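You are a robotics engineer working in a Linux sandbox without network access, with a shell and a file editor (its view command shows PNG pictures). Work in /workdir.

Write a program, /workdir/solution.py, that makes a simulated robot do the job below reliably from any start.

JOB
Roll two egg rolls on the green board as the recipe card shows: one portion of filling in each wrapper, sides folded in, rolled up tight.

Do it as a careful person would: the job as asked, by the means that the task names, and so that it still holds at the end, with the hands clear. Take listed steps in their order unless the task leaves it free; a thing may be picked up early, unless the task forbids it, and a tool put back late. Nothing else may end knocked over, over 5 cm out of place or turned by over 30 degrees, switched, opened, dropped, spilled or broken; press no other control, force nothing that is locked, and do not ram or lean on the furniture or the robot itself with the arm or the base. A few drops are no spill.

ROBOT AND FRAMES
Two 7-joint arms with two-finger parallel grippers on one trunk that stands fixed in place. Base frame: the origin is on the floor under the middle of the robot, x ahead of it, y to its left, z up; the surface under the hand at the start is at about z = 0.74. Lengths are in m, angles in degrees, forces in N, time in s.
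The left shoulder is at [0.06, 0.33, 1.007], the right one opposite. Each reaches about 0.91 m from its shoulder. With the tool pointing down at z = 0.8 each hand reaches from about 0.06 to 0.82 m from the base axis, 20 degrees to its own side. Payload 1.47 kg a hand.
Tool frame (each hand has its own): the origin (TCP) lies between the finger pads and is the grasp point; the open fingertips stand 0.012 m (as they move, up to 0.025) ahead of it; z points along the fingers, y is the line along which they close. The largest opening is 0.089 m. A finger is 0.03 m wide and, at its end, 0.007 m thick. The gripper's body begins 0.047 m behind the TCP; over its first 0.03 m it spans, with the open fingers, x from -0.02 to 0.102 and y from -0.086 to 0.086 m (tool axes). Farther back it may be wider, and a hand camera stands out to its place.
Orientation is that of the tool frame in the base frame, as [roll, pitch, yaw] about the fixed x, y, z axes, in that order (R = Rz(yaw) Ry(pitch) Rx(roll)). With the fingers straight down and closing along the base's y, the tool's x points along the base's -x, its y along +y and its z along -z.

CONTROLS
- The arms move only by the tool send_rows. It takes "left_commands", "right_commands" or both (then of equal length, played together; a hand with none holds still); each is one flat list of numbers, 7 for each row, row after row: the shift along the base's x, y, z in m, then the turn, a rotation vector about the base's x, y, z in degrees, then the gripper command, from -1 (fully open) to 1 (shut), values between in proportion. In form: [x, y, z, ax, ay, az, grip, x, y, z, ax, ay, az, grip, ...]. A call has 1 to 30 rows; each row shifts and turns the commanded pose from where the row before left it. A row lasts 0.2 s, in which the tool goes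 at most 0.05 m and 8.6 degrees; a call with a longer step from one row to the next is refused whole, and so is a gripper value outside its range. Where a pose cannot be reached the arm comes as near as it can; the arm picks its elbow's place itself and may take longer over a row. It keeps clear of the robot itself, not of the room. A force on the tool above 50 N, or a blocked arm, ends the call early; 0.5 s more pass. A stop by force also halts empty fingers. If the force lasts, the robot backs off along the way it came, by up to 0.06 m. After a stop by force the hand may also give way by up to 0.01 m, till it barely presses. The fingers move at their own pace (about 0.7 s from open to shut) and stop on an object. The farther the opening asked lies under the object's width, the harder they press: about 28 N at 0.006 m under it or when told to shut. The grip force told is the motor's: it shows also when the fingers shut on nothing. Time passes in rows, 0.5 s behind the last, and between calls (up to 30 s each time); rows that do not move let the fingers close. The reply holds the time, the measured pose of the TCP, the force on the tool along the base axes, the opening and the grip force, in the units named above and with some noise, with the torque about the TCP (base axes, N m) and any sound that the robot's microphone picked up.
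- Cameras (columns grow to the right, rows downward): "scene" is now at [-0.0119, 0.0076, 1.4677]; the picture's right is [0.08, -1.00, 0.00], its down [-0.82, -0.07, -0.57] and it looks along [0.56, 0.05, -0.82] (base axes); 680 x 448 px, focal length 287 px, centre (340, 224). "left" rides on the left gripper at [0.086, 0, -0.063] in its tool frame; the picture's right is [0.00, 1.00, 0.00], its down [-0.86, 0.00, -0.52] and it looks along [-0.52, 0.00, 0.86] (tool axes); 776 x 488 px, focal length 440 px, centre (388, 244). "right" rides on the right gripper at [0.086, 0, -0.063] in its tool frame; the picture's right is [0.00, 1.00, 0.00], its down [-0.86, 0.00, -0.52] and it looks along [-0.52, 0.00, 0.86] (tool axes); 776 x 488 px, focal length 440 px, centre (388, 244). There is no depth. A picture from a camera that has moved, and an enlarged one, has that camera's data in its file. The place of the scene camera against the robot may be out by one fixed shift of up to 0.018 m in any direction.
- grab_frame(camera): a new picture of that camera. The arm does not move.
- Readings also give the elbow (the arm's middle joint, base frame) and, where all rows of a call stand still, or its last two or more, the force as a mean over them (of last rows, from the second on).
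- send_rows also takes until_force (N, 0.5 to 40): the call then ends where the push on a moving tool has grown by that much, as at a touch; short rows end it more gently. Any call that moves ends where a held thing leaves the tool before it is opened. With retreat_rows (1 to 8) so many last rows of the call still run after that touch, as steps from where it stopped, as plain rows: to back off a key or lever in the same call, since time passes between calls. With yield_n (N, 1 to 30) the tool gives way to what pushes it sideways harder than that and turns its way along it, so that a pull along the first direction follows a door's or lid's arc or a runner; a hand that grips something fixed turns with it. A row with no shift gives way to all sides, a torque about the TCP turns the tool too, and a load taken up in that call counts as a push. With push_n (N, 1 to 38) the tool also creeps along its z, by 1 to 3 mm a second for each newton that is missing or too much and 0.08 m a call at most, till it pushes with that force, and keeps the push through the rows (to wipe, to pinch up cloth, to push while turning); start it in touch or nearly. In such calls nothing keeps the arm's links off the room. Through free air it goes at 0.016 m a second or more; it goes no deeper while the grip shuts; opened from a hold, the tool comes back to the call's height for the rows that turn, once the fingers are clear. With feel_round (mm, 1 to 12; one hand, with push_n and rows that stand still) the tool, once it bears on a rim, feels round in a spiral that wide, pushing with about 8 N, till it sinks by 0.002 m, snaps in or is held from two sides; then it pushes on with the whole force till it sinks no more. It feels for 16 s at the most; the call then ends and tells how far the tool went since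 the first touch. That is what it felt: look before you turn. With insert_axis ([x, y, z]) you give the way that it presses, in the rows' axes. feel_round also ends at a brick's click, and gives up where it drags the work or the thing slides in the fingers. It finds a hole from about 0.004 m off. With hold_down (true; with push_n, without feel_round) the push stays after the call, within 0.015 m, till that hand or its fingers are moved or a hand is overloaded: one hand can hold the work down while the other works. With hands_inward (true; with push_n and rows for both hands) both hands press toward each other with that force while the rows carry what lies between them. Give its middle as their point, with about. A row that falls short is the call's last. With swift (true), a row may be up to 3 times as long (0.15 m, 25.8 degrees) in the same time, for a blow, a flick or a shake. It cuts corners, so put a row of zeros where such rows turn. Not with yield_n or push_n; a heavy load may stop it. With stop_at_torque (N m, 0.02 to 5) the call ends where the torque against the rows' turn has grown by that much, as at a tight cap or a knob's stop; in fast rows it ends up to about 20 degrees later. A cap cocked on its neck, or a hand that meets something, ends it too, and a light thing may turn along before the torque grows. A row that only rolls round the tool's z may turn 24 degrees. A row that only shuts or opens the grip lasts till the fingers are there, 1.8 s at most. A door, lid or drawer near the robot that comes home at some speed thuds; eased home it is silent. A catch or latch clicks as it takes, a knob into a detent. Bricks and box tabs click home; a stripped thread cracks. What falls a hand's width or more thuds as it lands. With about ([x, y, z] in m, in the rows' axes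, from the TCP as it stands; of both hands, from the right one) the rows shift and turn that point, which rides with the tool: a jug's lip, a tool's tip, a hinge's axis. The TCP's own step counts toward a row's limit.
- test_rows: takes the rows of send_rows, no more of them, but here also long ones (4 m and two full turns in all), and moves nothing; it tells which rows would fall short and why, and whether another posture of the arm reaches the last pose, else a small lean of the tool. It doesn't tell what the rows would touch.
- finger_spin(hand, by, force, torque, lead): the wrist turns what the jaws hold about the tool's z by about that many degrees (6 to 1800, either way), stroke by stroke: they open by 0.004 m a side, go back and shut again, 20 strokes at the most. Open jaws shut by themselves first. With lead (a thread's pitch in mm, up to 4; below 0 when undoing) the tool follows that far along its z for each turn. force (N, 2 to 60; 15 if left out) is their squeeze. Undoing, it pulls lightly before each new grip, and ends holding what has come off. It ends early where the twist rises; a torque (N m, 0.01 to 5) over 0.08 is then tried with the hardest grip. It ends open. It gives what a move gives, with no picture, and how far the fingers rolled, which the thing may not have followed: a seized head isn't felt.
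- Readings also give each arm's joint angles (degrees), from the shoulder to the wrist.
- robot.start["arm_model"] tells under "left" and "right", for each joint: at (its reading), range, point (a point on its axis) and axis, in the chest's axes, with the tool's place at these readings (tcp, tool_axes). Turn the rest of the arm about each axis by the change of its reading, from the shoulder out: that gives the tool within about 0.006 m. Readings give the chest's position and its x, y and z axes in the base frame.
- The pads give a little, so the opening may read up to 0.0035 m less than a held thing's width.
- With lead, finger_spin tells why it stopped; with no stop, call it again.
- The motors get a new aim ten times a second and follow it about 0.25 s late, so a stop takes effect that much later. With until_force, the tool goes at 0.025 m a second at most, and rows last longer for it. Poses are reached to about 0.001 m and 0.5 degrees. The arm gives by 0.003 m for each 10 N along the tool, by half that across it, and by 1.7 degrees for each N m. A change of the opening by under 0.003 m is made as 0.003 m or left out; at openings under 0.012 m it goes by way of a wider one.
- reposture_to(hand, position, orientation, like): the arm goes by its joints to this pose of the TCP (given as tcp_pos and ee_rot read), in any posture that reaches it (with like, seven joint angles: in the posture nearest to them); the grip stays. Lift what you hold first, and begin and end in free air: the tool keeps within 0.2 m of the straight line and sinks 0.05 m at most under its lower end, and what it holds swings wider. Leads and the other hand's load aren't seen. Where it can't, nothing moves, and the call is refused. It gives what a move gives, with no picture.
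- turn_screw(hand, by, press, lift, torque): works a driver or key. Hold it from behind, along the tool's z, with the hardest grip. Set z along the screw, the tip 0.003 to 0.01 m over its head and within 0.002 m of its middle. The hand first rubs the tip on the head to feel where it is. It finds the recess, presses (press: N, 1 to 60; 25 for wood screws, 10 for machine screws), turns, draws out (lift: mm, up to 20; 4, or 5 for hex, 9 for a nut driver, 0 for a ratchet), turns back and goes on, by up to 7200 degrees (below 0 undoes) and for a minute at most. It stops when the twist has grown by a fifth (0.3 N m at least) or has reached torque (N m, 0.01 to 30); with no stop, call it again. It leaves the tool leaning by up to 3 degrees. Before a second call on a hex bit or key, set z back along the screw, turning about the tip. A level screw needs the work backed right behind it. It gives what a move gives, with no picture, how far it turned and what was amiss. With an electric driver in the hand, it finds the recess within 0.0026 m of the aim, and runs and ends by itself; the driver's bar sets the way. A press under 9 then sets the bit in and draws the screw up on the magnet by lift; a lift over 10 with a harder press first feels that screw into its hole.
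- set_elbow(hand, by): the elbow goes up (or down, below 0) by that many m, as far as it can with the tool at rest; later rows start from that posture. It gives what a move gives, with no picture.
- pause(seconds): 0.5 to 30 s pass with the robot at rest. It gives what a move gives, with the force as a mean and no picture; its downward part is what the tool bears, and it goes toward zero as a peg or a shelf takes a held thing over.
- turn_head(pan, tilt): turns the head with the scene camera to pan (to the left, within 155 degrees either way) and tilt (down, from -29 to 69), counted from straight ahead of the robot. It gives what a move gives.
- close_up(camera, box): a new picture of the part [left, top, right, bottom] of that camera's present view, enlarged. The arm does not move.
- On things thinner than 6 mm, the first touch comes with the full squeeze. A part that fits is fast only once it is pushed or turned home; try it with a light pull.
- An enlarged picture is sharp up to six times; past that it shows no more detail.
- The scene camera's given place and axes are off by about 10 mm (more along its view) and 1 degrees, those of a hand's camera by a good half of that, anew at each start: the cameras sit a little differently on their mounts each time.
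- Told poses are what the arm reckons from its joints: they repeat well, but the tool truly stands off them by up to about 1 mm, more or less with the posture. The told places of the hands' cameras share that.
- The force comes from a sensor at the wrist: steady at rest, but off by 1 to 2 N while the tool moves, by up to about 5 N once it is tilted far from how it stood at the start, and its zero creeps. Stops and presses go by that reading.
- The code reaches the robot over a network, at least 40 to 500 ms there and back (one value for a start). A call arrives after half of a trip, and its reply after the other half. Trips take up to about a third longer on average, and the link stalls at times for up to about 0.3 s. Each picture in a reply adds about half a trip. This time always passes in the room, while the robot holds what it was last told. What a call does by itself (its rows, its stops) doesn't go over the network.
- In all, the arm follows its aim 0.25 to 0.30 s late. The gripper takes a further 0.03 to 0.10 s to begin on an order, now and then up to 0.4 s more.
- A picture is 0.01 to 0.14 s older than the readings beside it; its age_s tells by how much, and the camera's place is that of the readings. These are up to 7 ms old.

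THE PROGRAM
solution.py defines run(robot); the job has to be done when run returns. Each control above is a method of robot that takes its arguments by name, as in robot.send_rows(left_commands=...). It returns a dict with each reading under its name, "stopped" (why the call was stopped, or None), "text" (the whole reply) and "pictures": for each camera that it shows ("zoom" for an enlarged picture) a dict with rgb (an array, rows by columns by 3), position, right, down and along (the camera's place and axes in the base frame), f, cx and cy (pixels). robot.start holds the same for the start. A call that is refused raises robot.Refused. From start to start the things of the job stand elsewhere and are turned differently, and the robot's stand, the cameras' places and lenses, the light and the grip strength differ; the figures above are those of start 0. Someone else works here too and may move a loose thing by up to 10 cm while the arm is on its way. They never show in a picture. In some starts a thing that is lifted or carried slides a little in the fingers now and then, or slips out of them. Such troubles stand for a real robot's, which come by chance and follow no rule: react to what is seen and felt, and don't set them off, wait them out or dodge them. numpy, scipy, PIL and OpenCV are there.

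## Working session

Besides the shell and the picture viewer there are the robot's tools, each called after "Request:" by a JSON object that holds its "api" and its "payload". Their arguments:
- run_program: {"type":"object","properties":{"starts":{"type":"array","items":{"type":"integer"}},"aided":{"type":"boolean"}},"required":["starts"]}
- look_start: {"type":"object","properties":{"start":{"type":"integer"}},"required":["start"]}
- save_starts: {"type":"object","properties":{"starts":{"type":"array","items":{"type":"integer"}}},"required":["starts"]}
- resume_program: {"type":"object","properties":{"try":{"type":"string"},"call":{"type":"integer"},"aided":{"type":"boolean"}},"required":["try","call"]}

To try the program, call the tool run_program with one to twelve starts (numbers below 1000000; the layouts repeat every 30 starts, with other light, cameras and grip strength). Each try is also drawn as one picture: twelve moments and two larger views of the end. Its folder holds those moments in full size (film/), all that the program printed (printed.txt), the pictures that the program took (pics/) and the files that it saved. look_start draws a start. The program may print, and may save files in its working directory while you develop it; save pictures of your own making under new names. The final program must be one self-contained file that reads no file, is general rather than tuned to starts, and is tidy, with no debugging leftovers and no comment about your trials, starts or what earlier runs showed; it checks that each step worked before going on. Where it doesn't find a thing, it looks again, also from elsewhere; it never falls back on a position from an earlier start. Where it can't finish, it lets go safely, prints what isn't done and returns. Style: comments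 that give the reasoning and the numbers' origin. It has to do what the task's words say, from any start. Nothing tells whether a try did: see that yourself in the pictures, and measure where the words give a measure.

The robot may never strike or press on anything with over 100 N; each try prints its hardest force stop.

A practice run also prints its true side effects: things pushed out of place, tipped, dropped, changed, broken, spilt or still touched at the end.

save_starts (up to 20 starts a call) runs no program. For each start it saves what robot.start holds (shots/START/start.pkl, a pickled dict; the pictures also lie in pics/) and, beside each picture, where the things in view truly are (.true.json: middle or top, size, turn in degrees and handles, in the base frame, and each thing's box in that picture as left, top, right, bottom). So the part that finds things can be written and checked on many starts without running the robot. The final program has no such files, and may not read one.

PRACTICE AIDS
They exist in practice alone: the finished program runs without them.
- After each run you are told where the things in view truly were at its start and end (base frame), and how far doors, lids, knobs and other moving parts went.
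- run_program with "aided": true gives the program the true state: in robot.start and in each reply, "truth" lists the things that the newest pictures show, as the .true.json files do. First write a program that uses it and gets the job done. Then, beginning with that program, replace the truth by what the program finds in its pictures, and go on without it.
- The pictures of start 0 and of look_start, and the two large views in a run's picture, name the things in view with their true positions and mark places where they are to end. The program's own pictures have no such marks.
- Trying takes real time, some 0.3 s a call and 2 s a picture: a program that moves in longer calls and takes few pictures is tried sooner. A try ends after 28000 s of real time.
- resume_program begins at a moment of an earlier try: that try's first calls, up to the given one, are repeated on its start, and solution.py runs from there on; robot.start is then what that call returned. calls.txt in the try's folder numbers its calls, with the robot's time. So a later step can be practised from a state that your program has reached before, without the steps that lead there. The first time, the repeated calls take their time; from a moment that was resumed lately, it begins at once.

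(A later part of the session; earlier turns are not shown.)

Request:
{"api": "run_program", "payload": {"starts": [90,91,92,93,94,95,97,99,100,101,103,104], "aided": true}}

```text
start 90: the program ran to its end; ended at 189 s after 78 calls; force stops 0; side effects: none; picture: runs/058_start90/film.png
truly, at the start (base frame, m): square wrapper middle [0.513, 0.282, 0.753], its own corners [[0.416, 0.399, 0.753], [0.396, 0.185, 0.753], [0.61, 0.165, 0.753], [0.63, 0.379, 0.753]], 100% lying open; square wrapper middle [0.489, 0.033, 0.753], its own corners [[0.392, 0.15, 0.753], [0.372, -0.064, 0.753], [0.586, -0.084, 0.753], [0.606, 0.13, 0.753]], 100% lying open; pork filling portion middle [0.545, -0.25, 0.756], turned -67.0 degrees; pork filling portion middle [0.609, -0.223, 0.756], turned -67.0 degrees; green rolling board middle [0.501, 0.157, 0.746], turned -95.0 degrees; square filling dish middle [0.577, -0.236, 0.746], turned -67.0 degrees; mini egg roll middle [0.44, -0.51, 0.757], turned 0.0 degrees
truly, at the end (base frame, m): square wrapper middle [0.513, 0.282, 0.753], its own corners [[0.416, 0.399, 0.753], [0.396, 0.185, 0.753], [0.61, 0.165, 0.753], [0.63, 0.379, 0.753]], 100% lying open; square wrapper middle [0.489, 0.033, 0.753], its own corners [[0.392, 0.15, 0.753], [0.372, -0.064, 0.753], [0.586, -0.084, 0.753], [0.606, 0.13, 0.753]], 100% lying open; pork filling portion middle [0.545, -0.25, 0.756], turned -67.0 degrees; pork filling portion middle [0.616, -0.219, 0.756], turned -62.0 degrees; mini egg roll middle [0.44, -0.51, 0.757], turned 0.0 degrees; mini egg roll middle [0.44, -0.562, 0.757], turned 0.0 degrees; mini egg roll middle [0.44, -0.614, 0.757], turned 0.0 degrees; mini egg roll middle [0.44, -0.666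, 0.757], turned 0.0 degrees; small baking sheet middle [0.5, -0.588, 0.745], turned -90.0 degrees; mini egg roll middle [0.56, -0.51, 0.757], turned 0.0 degrees; mini egg roll middle [0.56, -0.562, 0.757], turned 0.0 degrees; mini egg roll middle [0.56, -0.614, 0.757], turned 0.0 degrees; mini egg roll middle [0.56, -0.666, 0.757], turned 0.0 degrees
Not done: no filling can be brought to the wrapper

start 91: the program ran to its end; ended at 199 s after 83 calls; force stops 0; side effects: none; picture: runs/058_start91/film.png
truly, at the start (base frame, m): square wrapper middle [0.609, 0.299, 0.753], its own corners [[0.51, 0.414, 0.753], [0.494, 0.2, 0.753], [0.709, 0.184, 0.753], [0.724, 0.399, 0.753]], 100% lying open; square wrapper middle [0.591, 0.05, 0.753], its own corners [[0.492, 0.165, 0.753], [0.476, -0.05, 0.753], [0.691, -0.065, 0.753], [0.706, 0.149, 0.753]], 100% lying open; pork filling portion middle [0.604, -0.251, 0.756], turned -98.0 degrees; pork filling portion middle [0.673, -0.26, 0.756], turned -98.0 degrees; green rolling board middle [0.6, 0.175, 0.746], turned -94.0 degrees; mini egg roll middle [0.54, -0.614, 0.757], turned 0.0 degrees; mini egg roll middle [0.54, -0.562, 0.757], turned 0.0 degrees; mini egg roll middle [0.54, -0.666, 0.757], turned 0.0 degrees; mini egg roll middle [0.54, -0.51, 0.757], turned 0.0 degrees; rack leg middle [0.53, -0.8, 0.783], turned -90.0 degrees; small baking sheet middle [0.6, -0.588, 0.745], turned -90.0 degrees; rack leg middle [0.53, -0.84, 0.783], turned -90.0 degrees; mini egg roll middle [0.66, -0.614, 0.757], turned 0.0 degrees; leg block middle [0.53, -0.86, 0.75], turned -90.0 degrees; mini egg roll middle [0.66, -0.562, 0.757], turned 0.0 degrees; mini egg roll middle [0.66, -0.666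, 0.757], turned 0.0 degrees
truly, at the end (base frame, m): square wrapper middle [0.609, 0.299, 0.753], its own corners [[0.51, 0.414, 0.753], [0.494, 0.2, 0.753], [0.709, 0.184, 0.753], [0.724, 0.399, 0.753]], 100% lying open; square wrapper middle [0.591, 0.05, 0.753], its own corners [[0.492, 0.165, 0.753], [0.476, -0.05, 0.753], [0.691, -0.065, 0.753], [0.706, 0.149, 0.753]], 100% lying open; pork filling portion middle [0.605, -0.25, 0.756], turned -94.0 degrees; pork filling portion middle [0.673, -0.26, 0.756], turned -98.0 degrees; mini egg roll middle [0.54, -0.51, 0.757], turned 0.0 degrees; mini egg roll middle [0.54, -0.562, 0.757], turned 0.0 degrees; mini egg roll middle [0.54, -0.614, 0.757], turned 0.0 degrees; mini egg roll middle [0.54, -0.666, 0.757], turned 0.0 degrees; small baking sheet middle [0.6, -0.588, 0.745], turned -90.0 degrees; rack leg middle [0.53, -0.8, 0.783], turned -90.0 degrees
Not done: no filling can be brought to the wrapper

start 92: the program ran to its end; ended at 197 s after 76 calls; force stops 0; side effects: none; picture: runs/058_start92/film.png
truly, at the start (base frame, m): square wrapper middle [0.566, 0.341, 0.753], its own corners [[0.456, 0.447, 0.753], [0.46, 0.232, 0.753], [0.675, 0.236, 0.753], [0.671, 0.451, 0.753]], 100% lying open; square wrapper middle [0.57, 0.091, 0.753], its own corners [[0.461, 0.197, 0.753], [0.465, -0.018, 0.753], [0.68, -0.014, 0.753], [0.676, 0.201, 0.753]], 100% lying open; pork filling portion middle [0.496, -0.154, 0.756], turned -91.0 degrees; pork filling portion middle [0.566, -0.156, 0.756], turned -91.0 degrees; square filling dish middle [0.531, -0.155, 0.746], turned -91.0 degrees; green rolling board middle [0.568, 0.216, 0.746], turned -89.0 degrees; mini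 egg roll middle [0.49, -0.41, 0.757], turned 0.0 degrees; mini egg roll middle [0.61, -0.41, 0.757], turned 0.0 degrees; mini egg roll middle [0.49, -0.462, 0.757], turned 0.0 degrees
truly, at the end (base frame, m): square wrapper middle [0.566, 0.341, 0.753], its own corners [[0.456, 0.447, 0.753], [0.46, 0.232, 0.753], [0.675, 0.236, 0.753], [0.671, 0.451, 0.753]], 100% lying open; square wrapper middle [0.57, 0.091, 0.753], its own corners [[0.461, 0.197, 0.753], [0.465, -0.018, 0.753], [0.68, -0.014, 0.753], [0.676, 0.201, 0.753]], 100% lying open; pork filling portion middle [0.496, -0.154, 0.756], turned -91.0 degrees; pork filling portion middle [0.527, -0.154, 0.756], turned -90.0 degrees; mini egg roll middle [0.49, -0.514, 0.757], turned 0.0 degrees; mini egg roll middle [0.49, -0.566, 0.757], turned 0.0 degrees; mini egg roll middle [0.49, -0.462, 0.757], turned 0.0 degrees; rack leg middle [0.48, -0.7, 0.783], turned -90.0 degrees; mini egg roll middle [0.49, -0.41, 0.757], turned 0.0 degrees; rack leg middle [0.48, -0.74, 0.783], turned -90.0 degrees; small baking sheet middle [0.55, -0.488, 0.745], turned -90.0 degrees; leg block middle [0.48, -0.76, 0.75], turned -90.0 degrees; mini egg roll middle [0.61, -0.514, 0.757], turned 0.0 degrees; mini egg roll middle [0.61, -0.566, 0.757], turned 0.0 degrees; mini egg roll middle [0.61, -0.462, 0.757], turned 0.0 degrees; mini egg roll middle [0.61, -0.41, 0.757], turned 0.0 degrees
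Not done: no filling can be brought to the wrapper

start 93: the program ran to its end; ended at 211 s after 78 calls; force stops 0; side effects: none; picture: runs/058_start93/film.png
truly, at the start (base frame, m): square wrapper middle [0.618, 0.304, 0.753], its own corners [[0.522, 0.422, 0.753], [0.5, 0.208, 0.753], [0.714, 0.186, 0.753], [0.735, 0.4, 0.753]], 100% lying open; square wrapper middle [0.593, 0.055, 0.753], its own corners [[0.497, 0.173, 0.753], [0.475, -0.041, 0.753], [0.689, -0.062, 0.753], [0.711, 0.152, 0.753]], 100% lying open; pork filling portion middle [0.544, -0.242, 0.756], turned -59.0 degrees; pork filling portion middle [0.604, -0.207, 0.756], turned -59.0 degrees; square filling dish middle [0.574, -0.225, 0.746], turned -59.0 degrees; green rolling board middle [0.605, 0.18, 0.746], turned -96.0 degrees; mini egg roll middle [0.54, -0.46, 0.757], turned 0.0 degrees; mini egg roll middle [0.54, -0.512, 0.757], turned 0.0 degrees
truly, at the end (base frame, m): square wrapper middle [0.618, 0.304, 0.753], its own corners [[0.522, 0.422, 0.753], [0.5, 0.208, 0.753], [0.714, 0.186, 0.753], [0.735, 0.4, 0.753]], 100% lying open; square wrapper middle [0.593, 0.055, 0.753], its own corners [[0.497, 0.173, 0.753], [0.475, -0.041, 0.753], [0.689, -0.062, 0.753], [0.711, 0.152, 0.753]], 100% lying open; pork filling portion middle [0.544, -0.242, 0.756], turned -59.0 degrees; pork filling portion middle [0.603, -0.207, 0.756], turned -58.0 degrees; mini egg roll middle [0.54, -0.512, 0.757], turned 0.0 degrees; mini egg roll middle [0.54, -0.564, 0.757], turned 0.0 degrees; mini egg roll middle [0.54, -0.46, 0.757], turned 0.0 degrees; mini egg roll middle [0.54, -0.616, 0.757], turned 0.0 degrees; rack leg middle [0.53, -0.75, 0.783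], turned -90.0 degrees; small baking sheet middle [0.6, -0.538, 0.745], turned -90.0 degrees; rack leg middle [0.53, -0.79, 0.783], turned -90.0 degrees
Not done: no filling can be brought to the wrapper

start 94: the program ran to its end; ended at 204 s after 78 calls; force stops 0; side effects: none; picture: runs/058_start94/film.png
truly, at the start (base frame, m): square wrapper middle [0.59, 0.209, 0.753], its own corners [[0.49, 0.323, 0.753], [0.476, 0.109, 0.753], [0.69, 0.094, 0.753], [0.705, 0.309, 0.753]], 100% lying open; square wrapper middle [0.574, -0.041, 0.753], its own corners [[0.474, 0.074, 0.753], [0.459, -0.141, 0.753], [0.674, -0.155, 0.753], [0.688, 0.059, 0.753]], 100% lying open; pork filling portion middle [0.585, -0.306, 0.756], turned -74.0 degrees; pork filling portion middle [0.652, -0.286, 0.756], turned -74.0 degrees; green rolling board middle [0.582, 0.084, 0.746], turned -94.0 degrees; square filling dish middle [0.619, -0.296, 0.746], turned -74.0 degrees
truly, at the end (base frame, m): square wrapper middle [0.59, 0.209, 0.753], its own corners [[0.49, 0.323, 0.753], [0.476, 0.109, 0.753], [0.69, 0.094, 0.753], [0.705, 0.309, 0.753]], 100% lying open; square wrapper middle [0.574, -0.041, 0.753], its own corners [[0.474, 0.074, 0.753], [0.459, -0.141, 0.753], [0.674, -0.155, 0.753], [0.688, 0.059, 0.753]], 100% lying open; pork filling portion middle [0.585, -0.305, 0.756], turned -74.0 degrees; pork filling portion middle [0.663, -0.282, 0.756], turned -74.0 degrees; mini egg roll middle [0.54, -0.56, 0.757], turned 0.0 degrees; mini egg roll middle [0.54, -0.612, 0.757], turned 0.0 degrees; mini egg roll middle [0.54, -0.664, 0.757], turned 0.0 degrees; mini egg roll middle [0.54, -0.716, 0.757], turned 0.0 degrees; small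 baking sheet middle [0.6, -0.638, 0.745], turned -90.0 degrees
Not done: no filling can be brought to the wrapper

start 95: the program ran to its end; ended at 223 s after 90 calls; force stops 0; side effects: none; picture: runs/058_start95/film.png
truly, at the start (base frame, m): square wrapper middle [0.566, 0.349, 0.753], its own corners [[0.462, 0.46, 0.753], [0.456, 0.245, 0.753], [0.671, 0.238, 0.753], [0.677, 0.453, 0.753]], 100% lying open; square wrapper middle [0.559, 0.099, 0.753], its own corners [[0.455, 0.21, 0.753], [0.448, -0.005, 0.753], [0.663, -0.011, 0.753], [0.67, 0.203, 0.753]], 100% lying open; pork filling portion middle [0.538, -0.165, 0.756], turned -112.0 degrees; pork filling portion middle [0.603, -0.191, 0.756], turned -112.0 degrees; square filling dish middle [0.571, -0.178, 0.746], turned -112.0 degrees; green rolling board middle [0.563, 0.224, 0.746], turned -92.0 degrees; mini egg roll middle [0.54, -0.46, 0.757], turned 0.0 degrees
truly, at the end (base frame, m): square wrapper middle [0.566, 0.349, 0.753], its own corners [[0.462, 0.46, 0.753], [0.456, 0.245, 0.753], [0.671, 0.238, 0.753], [0.677, 0.453, 0.753]], 100% lying open; square wrapper middle [0.559, 0.099, 0.753], its own corners [[0.455, 0.21, 0.753], [0.448, -0.005, 0.753], [0.663, -0.011, 0.753], [0.67, 0.203, 0.753]], 100% lying open; pork filling portion middle [0.549, -0.169, 0.756], turned -111.0 degrees; pork filling portion middle [0.603, -0.191, 0.756], turned -112.0 degrees; mini egg roll middle [0.54, -0.512, 0.757], turned 0.0 degrees; mini egg roll middle [0.54, -0.564, 0.757], turned 0.0 degrees; mini egg roll middle [0.54, -0.46, 0.757], turned 0.0 degrees; mini egg roll middle [0.54, -0.616, 0.757], turned 0.0 degrees; rack leg middle [0.53, -0.75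, 0.783], turned -90.0 degrees; small baking sheet middle [0.6, -0.538, 0.745], turned -90.0 degrees; rack leg middle [0.53, -0.79, 0.783], turned -90.0 degrees
Not done: no filling can be brought to the wrapper

start 97: the program ran to its end; ended at 487 s after 215 calls; force stops 0; side effects: none; picture: runs/058_start97/film.png
truly, at the start (base frame, m): square wrapper middle [0.482, 0.239, 0.753], its own corners [[0.375, 0.348, 0.753], [0.373, 0.133, 0.753], [0.588, 0.13, 0.753], [0.59, 0.345, 0.753]], 100% lying open; square wrapper middle [0.479, -0.011, 0.753], its own corners [[0.373, 0.098, 0.753], [0.371, -0.117, 0.753], [0.586, -0.12, 0.753], [0.588, 0.095, 0.753]], 100% lying open; pork filling portion middle [0.499, -0.268, 0.756], turned -78.0 degrees; pork filling portion middle [0.568, -0.253, 0.756], turned -78.0 degrees; green rolling board middle [0.481, 0.114, 0.746], turned -91.0 degrees; square filling dish middle [0.534, -0.261, 0.746], turned -78.0 degrees; mini egg roll middle [0.39, -0.51, 0.757], turned 0.0 degrees; mini egg roll middle [0.51, -0.51, 0.757], turned 0.0 degrees; recipe card middle [0.783, 0.137, 0.873], turned -86.0 degrees; mini egg roll middle [0.39, -0.562, 0.757], turned 0.0 degrees; mini egg roll middle [0.51, -0.562, 0.757], turned 0.0 degrees; small baking sheet middle [0.45, -0.588, 0.745], turned -90.0 degrees; mini egg roll middle [0.39, -0.614, 0.757], turned 0.0 degrees; mini egg roll middle [0.51, -0.614, 0.757], turned 0.0 degrees
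truly, at the end (base frame, m): square wrapper middle [0.482, 0.239, 0.753], its own corners [[0.375, 0.348, 0.753], [0.373, 0.133, 0.753], [0.588, 0.13, 0.753], [0.59, 0.345, 0.753]], 100% lying open; square wrapper middle [0.479, -0.011, 0.753], its own corners [[0.373, 0.098, 0.753], [0.371, -0.117, 0.753], [0.586, -0.12, 0.753], [0.588, 0.095, 0.753]], 100% lying open; pork filling portion middle [0.5, -0.268, 0.756], turned -78.0 degrees; pork filling portion middle [0.59, -0.246, 0.756], turned -65.0 degrees; mini egg roll middle [0.39, -0.51, 0.757], turned 0.0 degrees; mini egg roll middle [0.39, -0.562, 0.757], turned 0.0 degrees; mini egg roll middle [0.39, -0.614, 0.757], turned 0.0 degrees; mini egg roll middle [0.39, -0.666, 0.757], turned 0.0 degrees; small baking sheet middle [0.45, -0.588, 0.745], turned -90.0 degrees; mini egg roll middle [0.51, -0.51, 0.757], turned 0.0 degrees; mini egg roll middle [0.51, -0.562, 0.757], turned 0.0 degrees; mini egg roll middle [0.51, -0.614, 0.757], turned 0.0 degrees; rack leg middle [0.38, -0.8, 0.783], turned -90.0 degrees; mini egg roll middle [0.51, -0.666, 0.757], turned 0.0 degrees; rack leg middle [0.38, -0.84, 0.783], turned -90.0 degrees; leg block middle [0.38, -0.86, 0.75], turned -90.0 degrees
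Not done: the filling would not stay in its place

start 99: the program ran to its end; ended at 219 s after 90 calls; force stops 0; side effects: none; picture: runs/058_start99/film.png
truly, at the start (base frame, m): square wrapper middle [0.516, 0.345, 0.753], its own corners [[0.425, 0.467, 0.753], [0.394, 0.255, 0.753], [0.607, 0.223, 0.753], [0.638, 0.436, 0.753]], 100% lying open; square wrapper middle [0.48, 0.098, 0.753], its own corners [[0.389, 0.22, 0.753], [0.358, 0.007, 0.753], [0.57, -0.024, 0.753], [0.602, 0.189, 0.753]], 100% lying open; pork filling portion middle [0.513, -0.214, 0.756], turned -110.0 degrees; pork filling portion middle [0.579, -0.238, 0.756], turned -110.0 degrees; green rolling board middle [0.498, 0.222, 0.746], turned -98.0 degrees; square filling dish middle [0.546, -0.226, 0.746], turned -110.0 degrees; recipe card middle [0.828, 0.166, 0.873], turned -83.0 degrees; mini egg roll middle [0.44, -0.46, 0.757], turned 0.0 degrees; mini egg roll middle [0.56, -0.46, 0.757], turned 0.0 degrees
truly, at the end (base frame, m): square wrapper middle [0.516, 0.345, 0.753], its own corners [[0.425, 0.467, 0.753], [0.394, 0.255, 0.753], [0.607, 0.223, 0.753], [0.638, 0.436, 0.753]], 100% lying open; square wrapper middle [0.48, 0.098, 0.753], its own corners [[0.389, 0.22, 0.753], [0.358, 0.007, 0.753], [0.57, -0.024, 0.753], [0.602, 0.189, 0.753]], 100% lying open; pork filling portion middle [0.52, -0.215, 0.757], turned -107.0 degrees; pork filling portion middle [0.579, -0.237, 0.756], turned -110.0 degrees; mini egg roll middle [0.44, -0.512, 0.757], turned 0.0 degrees; mini egg roll middle [0.44, -0.564, 0.757], turned 0.0 degrees; mini egg roll middle [0.44, -0.46, 0.757], turned 0.0 degrees; mini egg roll middle [0.44, -0.616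, 0.757], turned 0.0 degrees; small baking sheet middle [0.5, -0.538, 0.745], turned -90.0 degrees; mini egg roll middle [0.56, -0.512, 0.757], turned 0.0 degrees; mini egg roll middle [0.56, -0.564, 0.757], turned 0.0 degrees; mini egg roll middle [0.56, -0.46, 0.757], turned 0.0 degrees; mini egg roll middle [0.56, -0.616, 0.757], turned 0.0 degrees; leg block middle [0.43, -0.81, 0.75], turned -90.0 degrees
Not done: no filling can be brought to the wrapper

start 100: the program ran to its end; ended at 418 s after 187 calls; force stops 0; side effects: none; picture: runs/058_start100/film.png
truly, at the start (base frame, m): square wrapper middle [0.398, 0.272, 0.753], its own corners [[0.299, 0.388, 0.753], [0.283, 0.173, 0.753], [0.497, 0.156, 0.753], [0.514, 0.371, 0.753]], 100% lying open; square wrapper middle [0.379, 0.023, 0.753], its own corners [[0.28, 0.138, 0.753], [0.263, -0.076, 0.753], [0.477, -0.093, 0.753], [0.494, 0.122, 0.753]], 100% lying open; pork filling portion middle [0.452, -0.261, 0.756], turned -84.0 degrees; pork filling portion middle [0.522, -0.254, 0.756], turned -84.0 degrees; green rolling board middle [0.388, 0.147, 0.746], turned -94.0 degrees; recipe card middle [0.693, 0.191, 0.873], turned -86.0 degrees; square filling dish middle [0.487, -0.257, 0.746], turned -84.0 degrees
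truly, at the end (base frame, m): square wrapper middle [0.398, 0.272, 0.753], its own corners [[0.299, 0.388, 0.753], [0.283, 0.173, 0.753], [0.497, 0.156, 0.753], [0.514, 0.371, 0.753]], 100% lying open; square wrapper middle [0.379, 0.023, 0.753], its own corners [[0.28, 0.138, 0.753], [0.263, -0.076, 0.753], [0.477, -0.093, 0.753], [0.494, 0.122, 0.753]], 100% lying open; pork filling portion middle [0.449, -0.262, 0.756], turned -81.0 degrees; pork filling portion middle [0.522, -0.253, 0.756], turned -84.0 degrees; mini egg roll middle [0.34, -0.51, 0.757], turned 0.0 degrees; mini egg roll middle [0.34, -0.562, 0.757], turned 0.0 degrees; mini egg roll middle [0.34, -0.614, 0.757], turned 0.0 degrees; mini egg roll middle [0.34, -0.666, 0.757], turned 0.0 degrees; small baking sheet middle [0.4, -0.588, 0.745], turned -90.0 degrees; mini egg roll middle [0.46, -0.51, 0.757], turned 0.0 degrees; mini egg roll middle [0.46, -0.562, 0.757], turned 0.0 degrees; mini egg roll middle [0.46, -0.614, 0.757], turned 0.0 degrees; mini egg roll middle [0.46, -0.666, 0.757], turned 0.0 degrees; leg block middle [0.33, -0.86, 0.75], turned -90.0 degrees; square filling dish middle [0.487, -0.257, 0.746], turned -84.0 degrees
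Not done: the filling would not stay in its place

start 101: the program ran to its end; ended at 533 s after 197 calls; force stops 1, the hardest at 50 N; side effects: none; picture: runs/058_start101/film.png
truly, at the start (base frame, m): square wrapper middle [0.516, 0.208, 0.753], its own corners [[0.398, 0.303, 0.753], [0.421, 0.089, 0.753], [0.634, 0.112, 0.753], [0.612, 0.326, 0.753]], 100% lying open; square wrapper middle [0.542, -0.041, 0.753], its own corners [[0.424, 0.055, 0.753], [0.447, -0.159, 0.753], [0.661, -0.137, 0.753], [0.638, 0.077, 0.753]], 100% lying open; pork filling portion middle [0.483, -0.33, 0.756], turned -68.0 degrees; pork filling portion middle [0.548, -0.304, 0.756], turned -68.0 degrees; green rolling board middle [0.529, 0.083, 0.746], turned -84.0 degrees; square filling dish middle [0.516, -0.317, 0.746], turned -68.0 degrees
truly, at the end (base frame, m): square wrapper middle [0.519, 0.207, 0.753], its own corners [[0.401, 0.303, 0.753], [0.423, 0.089, 0.753], [0.637, 0.111, 0.753], [0.615, 0.325, 0.753]], 100% lying open; square wrapper middle [0.542, -0.041, 0.753], its own corners [[0.424, 0.055, 0.753], [0.447, -0.159, 0.753], [0.661, -0.137, 0.753], [0.638, 0.077, 0.753]], 100% lying open; pork filling portion middle [0.483, -0.33, 0.756], turned -68.0 degrees; pork filling portion middle [0.57, -0.289, 0.756], turned -55.0 degrees; mini egg roll middle [0.49, -0.56, 0.757], turned 0.0 degrees; mini egg roll middle [0.49, -0.612, 0.757], turned 0.0 degrees; mini egg roll middle [0.49, -0.664, 0.757], turned 0.0 degrees; mini egg roll middle [0.49, -0.716, 0.757], turned 0.0 degrees; small baking sheet middle [0.55, -0.638, 0.745], turned -90.0 degrees; square filling dish middle [0.516, -0.317, 0.746], turned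 -68.0 degrees; mini egg roll middle [0.61, -0.56, 0.757], turned 0.0 degrees; mini egg roll middle [0.61, -0.612, 0.757], turned 0.0 degrees
Not done: the filling would not stay in its place

start 103: the program ran to its end; ended at 482 s after 201 calls; force stops 0; side effects: none; picture: runs/058_start103/film.png
truly, at the start (base frame, m): square wrapper middle [0.377, 0.298, 0.753], its own corners [[0.253, 0.386, 0.753], [0.29, 0.174, 0.753], [0.501, 0.211, 0.753], [0.465, 0.422, 0.753]], 100% lying open; square wrapper middle [0.42, 0.052, 0.753], its own corners [[0.296, 0.139, 0.753], [0.332, -0.072, 0.753], [0.544, -0.036, 0.753], [0.507, 0.176, 0.753]], 100% lying open; pork filling portion middle [0.419, -0.268, 0.756], turned -100.0 degrees; pork filling portion middle [0.488, -0.28, 0.756], turned -100.0 degrees; square filling dish middle [0.454, -0.274, 0.746], turned -100.0 degrees; green rolling board middle [0.399, 0.175, 0.746], turned -80.0 degrees; recipe card middle [0.705, 0.061, 0.873], turned -90.0 degrees; mini egg roll middle [0.46, -0.51, 0.757], turned 0.0 degrees; mini egg roll middle [0.46, -0.562, 0.757], turned 0.0 degrees; mini egg roll middle [0.34, -0.51, 0.757], turned 0.0 degrees
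truly, at the end (base frame, m): square wrapper middle [0.377, 0.298, 0.753], its own corners [[0.253, 0.386, 0.753], [0.29, 0.174, 0.753], [0.501, 0.211, 0.753], [0.465, 0.422, 0.753]], 100% lying open; square wrapper middle [0.42, 0.052, 0.753], its own corners [[0.296, 0.139, 0.753], [0.332, -0.072, 0.753], [0.544, -0.036, 0.753], [0.507, 0.176, 0.753]], 100% lying open; pork filling portion middle [0.438, -0.271, 0.757], turned -94.0 degrees; pork filling portion middle [0.491, -0.28, 0.756], turned -99.0 degrees; mini egg roll middle [0.34, -0.51, 0.757], turned 0.0 degrees; mini egg roll middle [0.34, -0.562, 0.757], turned 0.0 degrees; mini egg roll middle [0.34, -0.614, 0.757], turned 0.0 degrees; mini egg roll middle [0.34, -0.666, 0.757], turned 0.0 degrees; small baking sheet middle [0.4, -0.588, 0.745], turned -90.0 degrees; mini egg roll middle [0.46, -0.51, 0.757], turned 0.0 degrees; mini egg roll middle [0.46, -0.562, 0.757], turned 0.0 degrees; mini egg roll middle [0.46, -0.614, 0.757], turned 0.0 degrees; mini egg roll middle [0.46, -0.666, 0.757], turned 0.0 degrees; square filling dish middle [0.454, -0.274, 0.746], turned -100.0 degrees; leg block middle [0.33, -0.86, 0.75], turned -90.0 degrees
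Not done: the filling would not stay in its place

start 104: the program ran to its end; ended at 251 s after 88 calls; force stops 1, the hardest at 50 N; side effects: portion1 broken; picture: runs/058_start104/film.png
truly, at the start (base frame, m): square wrapper middle [0.422, 0.339, 0.753], its own corners [[0.308, 0.44, 0.753], [0.322, 0.225, 0.753], [0.536, 0.239, 0.753], [0.523, 0.453, 0.753]], 100% lying open; square wrapper middle [0.438, 0.09, 0.753], its own corners [[0.324, 0.19, 0.753], [0.338, -0.024, 0.753], [0.552, -0.011, 0.753], [0.539, 0.204, 0.753]], 100% lying open; pork filling portion middle [0.487, -0.207, 0.756], turned -59.0 degrees; pork filling portion middle [0.547, -0.17, 0.756], turned -59.0 degrees; recipe card middle [0.74, 0.281, 0.873], turned -94.0 degrees; green rolling board middle [0.43, 0.214, 0.746], turned -86.0 degrees; square filling dish middle [0.517, -0.188, 0.746], turned -59.0 degrees
truly, at the end (base frame, m): square wrapper middle [0.423, 0.339, 0.753], its own corners [[0.309, 0.439, 0.753], [0.322, 0.225, 0.753], [0.537, 0.239, 0.753], [0.523, 0.453, 0.753]], 100% lying open; square wrapper middle [0.438, 0.09, 0.753], its own corners [[0.324, 0.19, 0.753], [0.338, -0.024, 0.753], [0.552, -0.011, 0.753], [0.539, 0.204, 0.753]], 100% lying open; pork filling portion middle [0.487, -0.207, 0.756], turned -59.0 degrees; pork filling portion middle [0.551, -0.168, 0.756], turned -57.0 degrees; mini egg roll middle [0.39, -0.512, 0.757], turned 0.0 degrees; mini egg roll middle [0.39, -0.564, 0.757], turned 0.0 degrees; mini egg roll middle [0.39, -0.46, 0.757], turned 0.0 degrees; mini egg roll middle [0.39, -0.616, 0.757], turned 0.0 degrees; small baking sheet middle [0.45, -0.538, 0.745], turned -90.0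 degrees; mini egg roll middle [0.51, -0.512, 0.757], turned 0.0 degrees; mini egg roll middle [0.51, -0.564, 0.757], turned 0.0 degrees; mini egg roll middle [0.51, -0.46, 0.757], turned 0.0 degrees; mini egg roll middle [0.51, -0.616, 0.757], turned 0.0 degrees; green rolling board middle [0.43, 0.214, 0.746], turned -86.0 degrees
Not done: no filling can be brought to the wrapper
```

```bash
cd /workdir/runs; grep -A14 -m1 '^filling' 058_start93/log.txt | cut -c1-150; echo; grep -B3 -A2 'passed' 058_start104/log.txt 058_start101/log.txt -h | cut -c1-170; echo; grep -h ' U .*w=0.02[0-9]* ' 058_start{90,91,92,94,97}/log.txt | awk 'NR%3==0' | sed 's/.*n=/n=/' | cut -c1-100 | head -14
```

```text
filling #24 err [0.0004, 0.0025] yawerr -1.6 tilt 0
   .25 t=70.0 r n=3 - p=[0.6046, -0.2088, 0.8053] F=[0.3, 0.3, 0.2] w=0.0484 g=0.1  
   .26 t=74.2 r n=17 U p=[0.6054, -0.2094, 0.7725] F=[0.1, 0.2, 0.2] w=0.0484 g=0.1  
   .27 t=76.2 r n=3 - p=[0.6056, -0.2095, 0.7727] F=[0.2, 0.3, 0.2] w=0.0304 g=0.2  
   .28 t=78.0 r n=5 - p=[0.6055, -0.2091, 0.8026] F=[0.2, 0.1, -0.4] w=0.0304 g=0.2  
   .29 t=80.2 r n=6 - p=[0.6051, -0.2089, 0.8021] F=[0.2, 0.0, 0.2] w=0.0246 g=0.1  
   .30 t=83.2 r n=14 U p=[0.6058, -0.2091, 0.7844] F=[0.2, -0.1, -0.1] w=0.025 g=0.8 stopped in row 11 (right hand): the force on the tool change 
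   .31 t=84.8 r n=1 - p=[0.6059, -0.209, 0.7846] F=[0.2, 0.0, 0.1] w=0.0449 g=0.0  
   .32 t=86.4 r n=4 - p=[0.6054, -0.2088, 0.8455] F=[0.2, -0.2, 0.1] w=0.0449 g=0.0  
   .33 t=91.8 r n=23 - p=[0.27, -0.5306, 1.0201] F=[0.1, 0.1, -0.1] w=0.087 g=0.1  
   .34 t=95.8 l n=16 - p=[0.5135, 0.0609, 0.8645] F=[0.1, 0.5, 0.0] w=0.0885 g=0.0  
   .36 t=101.0 l n=19 - p=[0.27, 0.5305, 1.0214] F=[0.2, 0.2, -0.1] w=0.0885 g=0.1  
   .37 t=105.5 r n=19 - p=[0.6055, -0.209, 0.8547] F=[0.1, 0.0, -0.1] w=0.087 g=0.1  
filling #38 err [0.001, 0.0033] yawerr -1.6 tilt 1
   .39 t=107.3 r n=3 - p=[0.6043, -0.2097, 0.8052] F=[0.2, 0.0, 0.0] w=0.048 g=0.1  

   .1 t=6.2 l n=27 - p=[0.2685, 0.529, 1.0196] F=[0.0, 0.1, -0.1] w=0.0888 g=0.0  
   .2 t=12.6 r n=27 - p=[0.2702, -0.53, 1.0208] F=[0.0, 0.0, -0.2] w=0.0888 g=0.0  
   .4 t=16.9 l n=12 - p=[0.3666, 0.3234, 0.8061] F=[0.5, -0.1, 0.1] w=0.0403 g=0.0  
   .5 t=24.1 l n=30 U p=[0.3671, 0.3232, 0.7778] F=[0.0, 0.2, 2.7] w=0.0403 g=0.0 stopped in row 30 (left hand): the force on the tool passed  
   .6 t=28.5 l n=17 - p=[0.4142, 0.3324, 0.9681] F=[0.5, 0.7, -0.2] w=0.0884 g=0.1  
   .8 t=32.8 l n=13 - p=[0.4097, 0.3253, 0.9687] F=[0.0, 0.8, 0.2] w=0.0884 g=0.0  
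--
   .1 t=6.0 l n=26 - p=[0.269, 0.5308, 1.0203] F=[0.0, -0.2, 0.0] w=0.0888 g=0.1  
   .2 t=12.3 r n=27 - p=[0.2692, -0.531, 1.0206] F=[0.4, -0.1, 0.0] w=0.0888 g=0.1  
   .4 t=17.1 l n=15 - p=[0.4576, 0.2012, 0.8051] F=[-0.1, -0.1, 0.2] w=0.0403 g=0.1  
   .5 t=24.1 l n=30 U p=[0.4571, 0.2014, 0.778] F=[0.2, -0.2, 1.2] w=0.0403 g=0.0 stopped in row 30 (left hand): the force on the tool passed  
   .6 t=29.0 l n=20 - p=[0.5065, 0.2134, 0.9684] F=[0.2, 0.2, 0.2] w=0.0888 g=0.1  
   .8 t=33.2 l n=13 - p=[0.4999, 0.2096, 0.9698] F=[0.4, -0.2, 0.2] w=0.0888 g=0.0  

n=14 U p=[0.6146, -0.2211, 0.7832] F=[-0.3, 0.0, -0.3] w=0.0254 g=3.3 stopped in row 12 (right hand)
n=15 U p=[0.6053, -0.2522, 0.7841] F=[-0.5, 0.0, 0.7] w=0.0248 g=0.5 stopped in row 12 (right hand):
n=14 U p=[0.5669, -0.1573, 0.7826] F=[-0.3, 0.0, -0.2] w=0.0252 g=1.5 stopped in row 13 (right hand)
n=17 U p=[0.4851, 0.0894, 0.7904] F=[-0.1, -0.1, -0.1] w=0.0247 g=0.1  
n=15 U p=[0.6594, -0.2852, 0.7842] F=[0.3, 0.2, -0.2] w=0.0248 g=1.1 stopped in row 11 (right hand):
n=14 U p=[0.5712, -0.2543, 0.7823] F=[-0.1, 0.2, -0.5] w=0.0248 g=9.4 stopped in row 12 (right hand)
n=14 U p=[0.5753, -0.2534, 0.7815] F=[-0.1, -0.2, 0.0] w=0.0256 g=0.5 stopped in row 12 (right hand)
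n=14 U p=[0.5763, -0.2537, 0.784] F=[0.0, 0.2, -0.2] w=0.0229 g=1.1 stopped in row 12 (right hand): 
n=15 U p=[0.5803, -0.2519, 0.782] F=[-0.1, 0.2, 0.1] w=0.0248 g=1.0 stopped in row 13 (right hand): 
n=14 U p=[0.5839, -0.2505, 0.7821] F=[0.2, 0.2, -0.4] w=0.0248 g=1.0 stopped in row 12 (right hand):
n=14 U p=[0.5878, -0.2483, 0.781] F=[-0.1, 0.2, -0.1] w=0.0252 g=0.6 stopped in row 13 (right hand):
n=14 U p=[0.5897, -0.2472, 0.7847] F=[-0.1, 0.1, -0.3] w=0.0229 g=0.5 stopped in row 11 (right hand)
```

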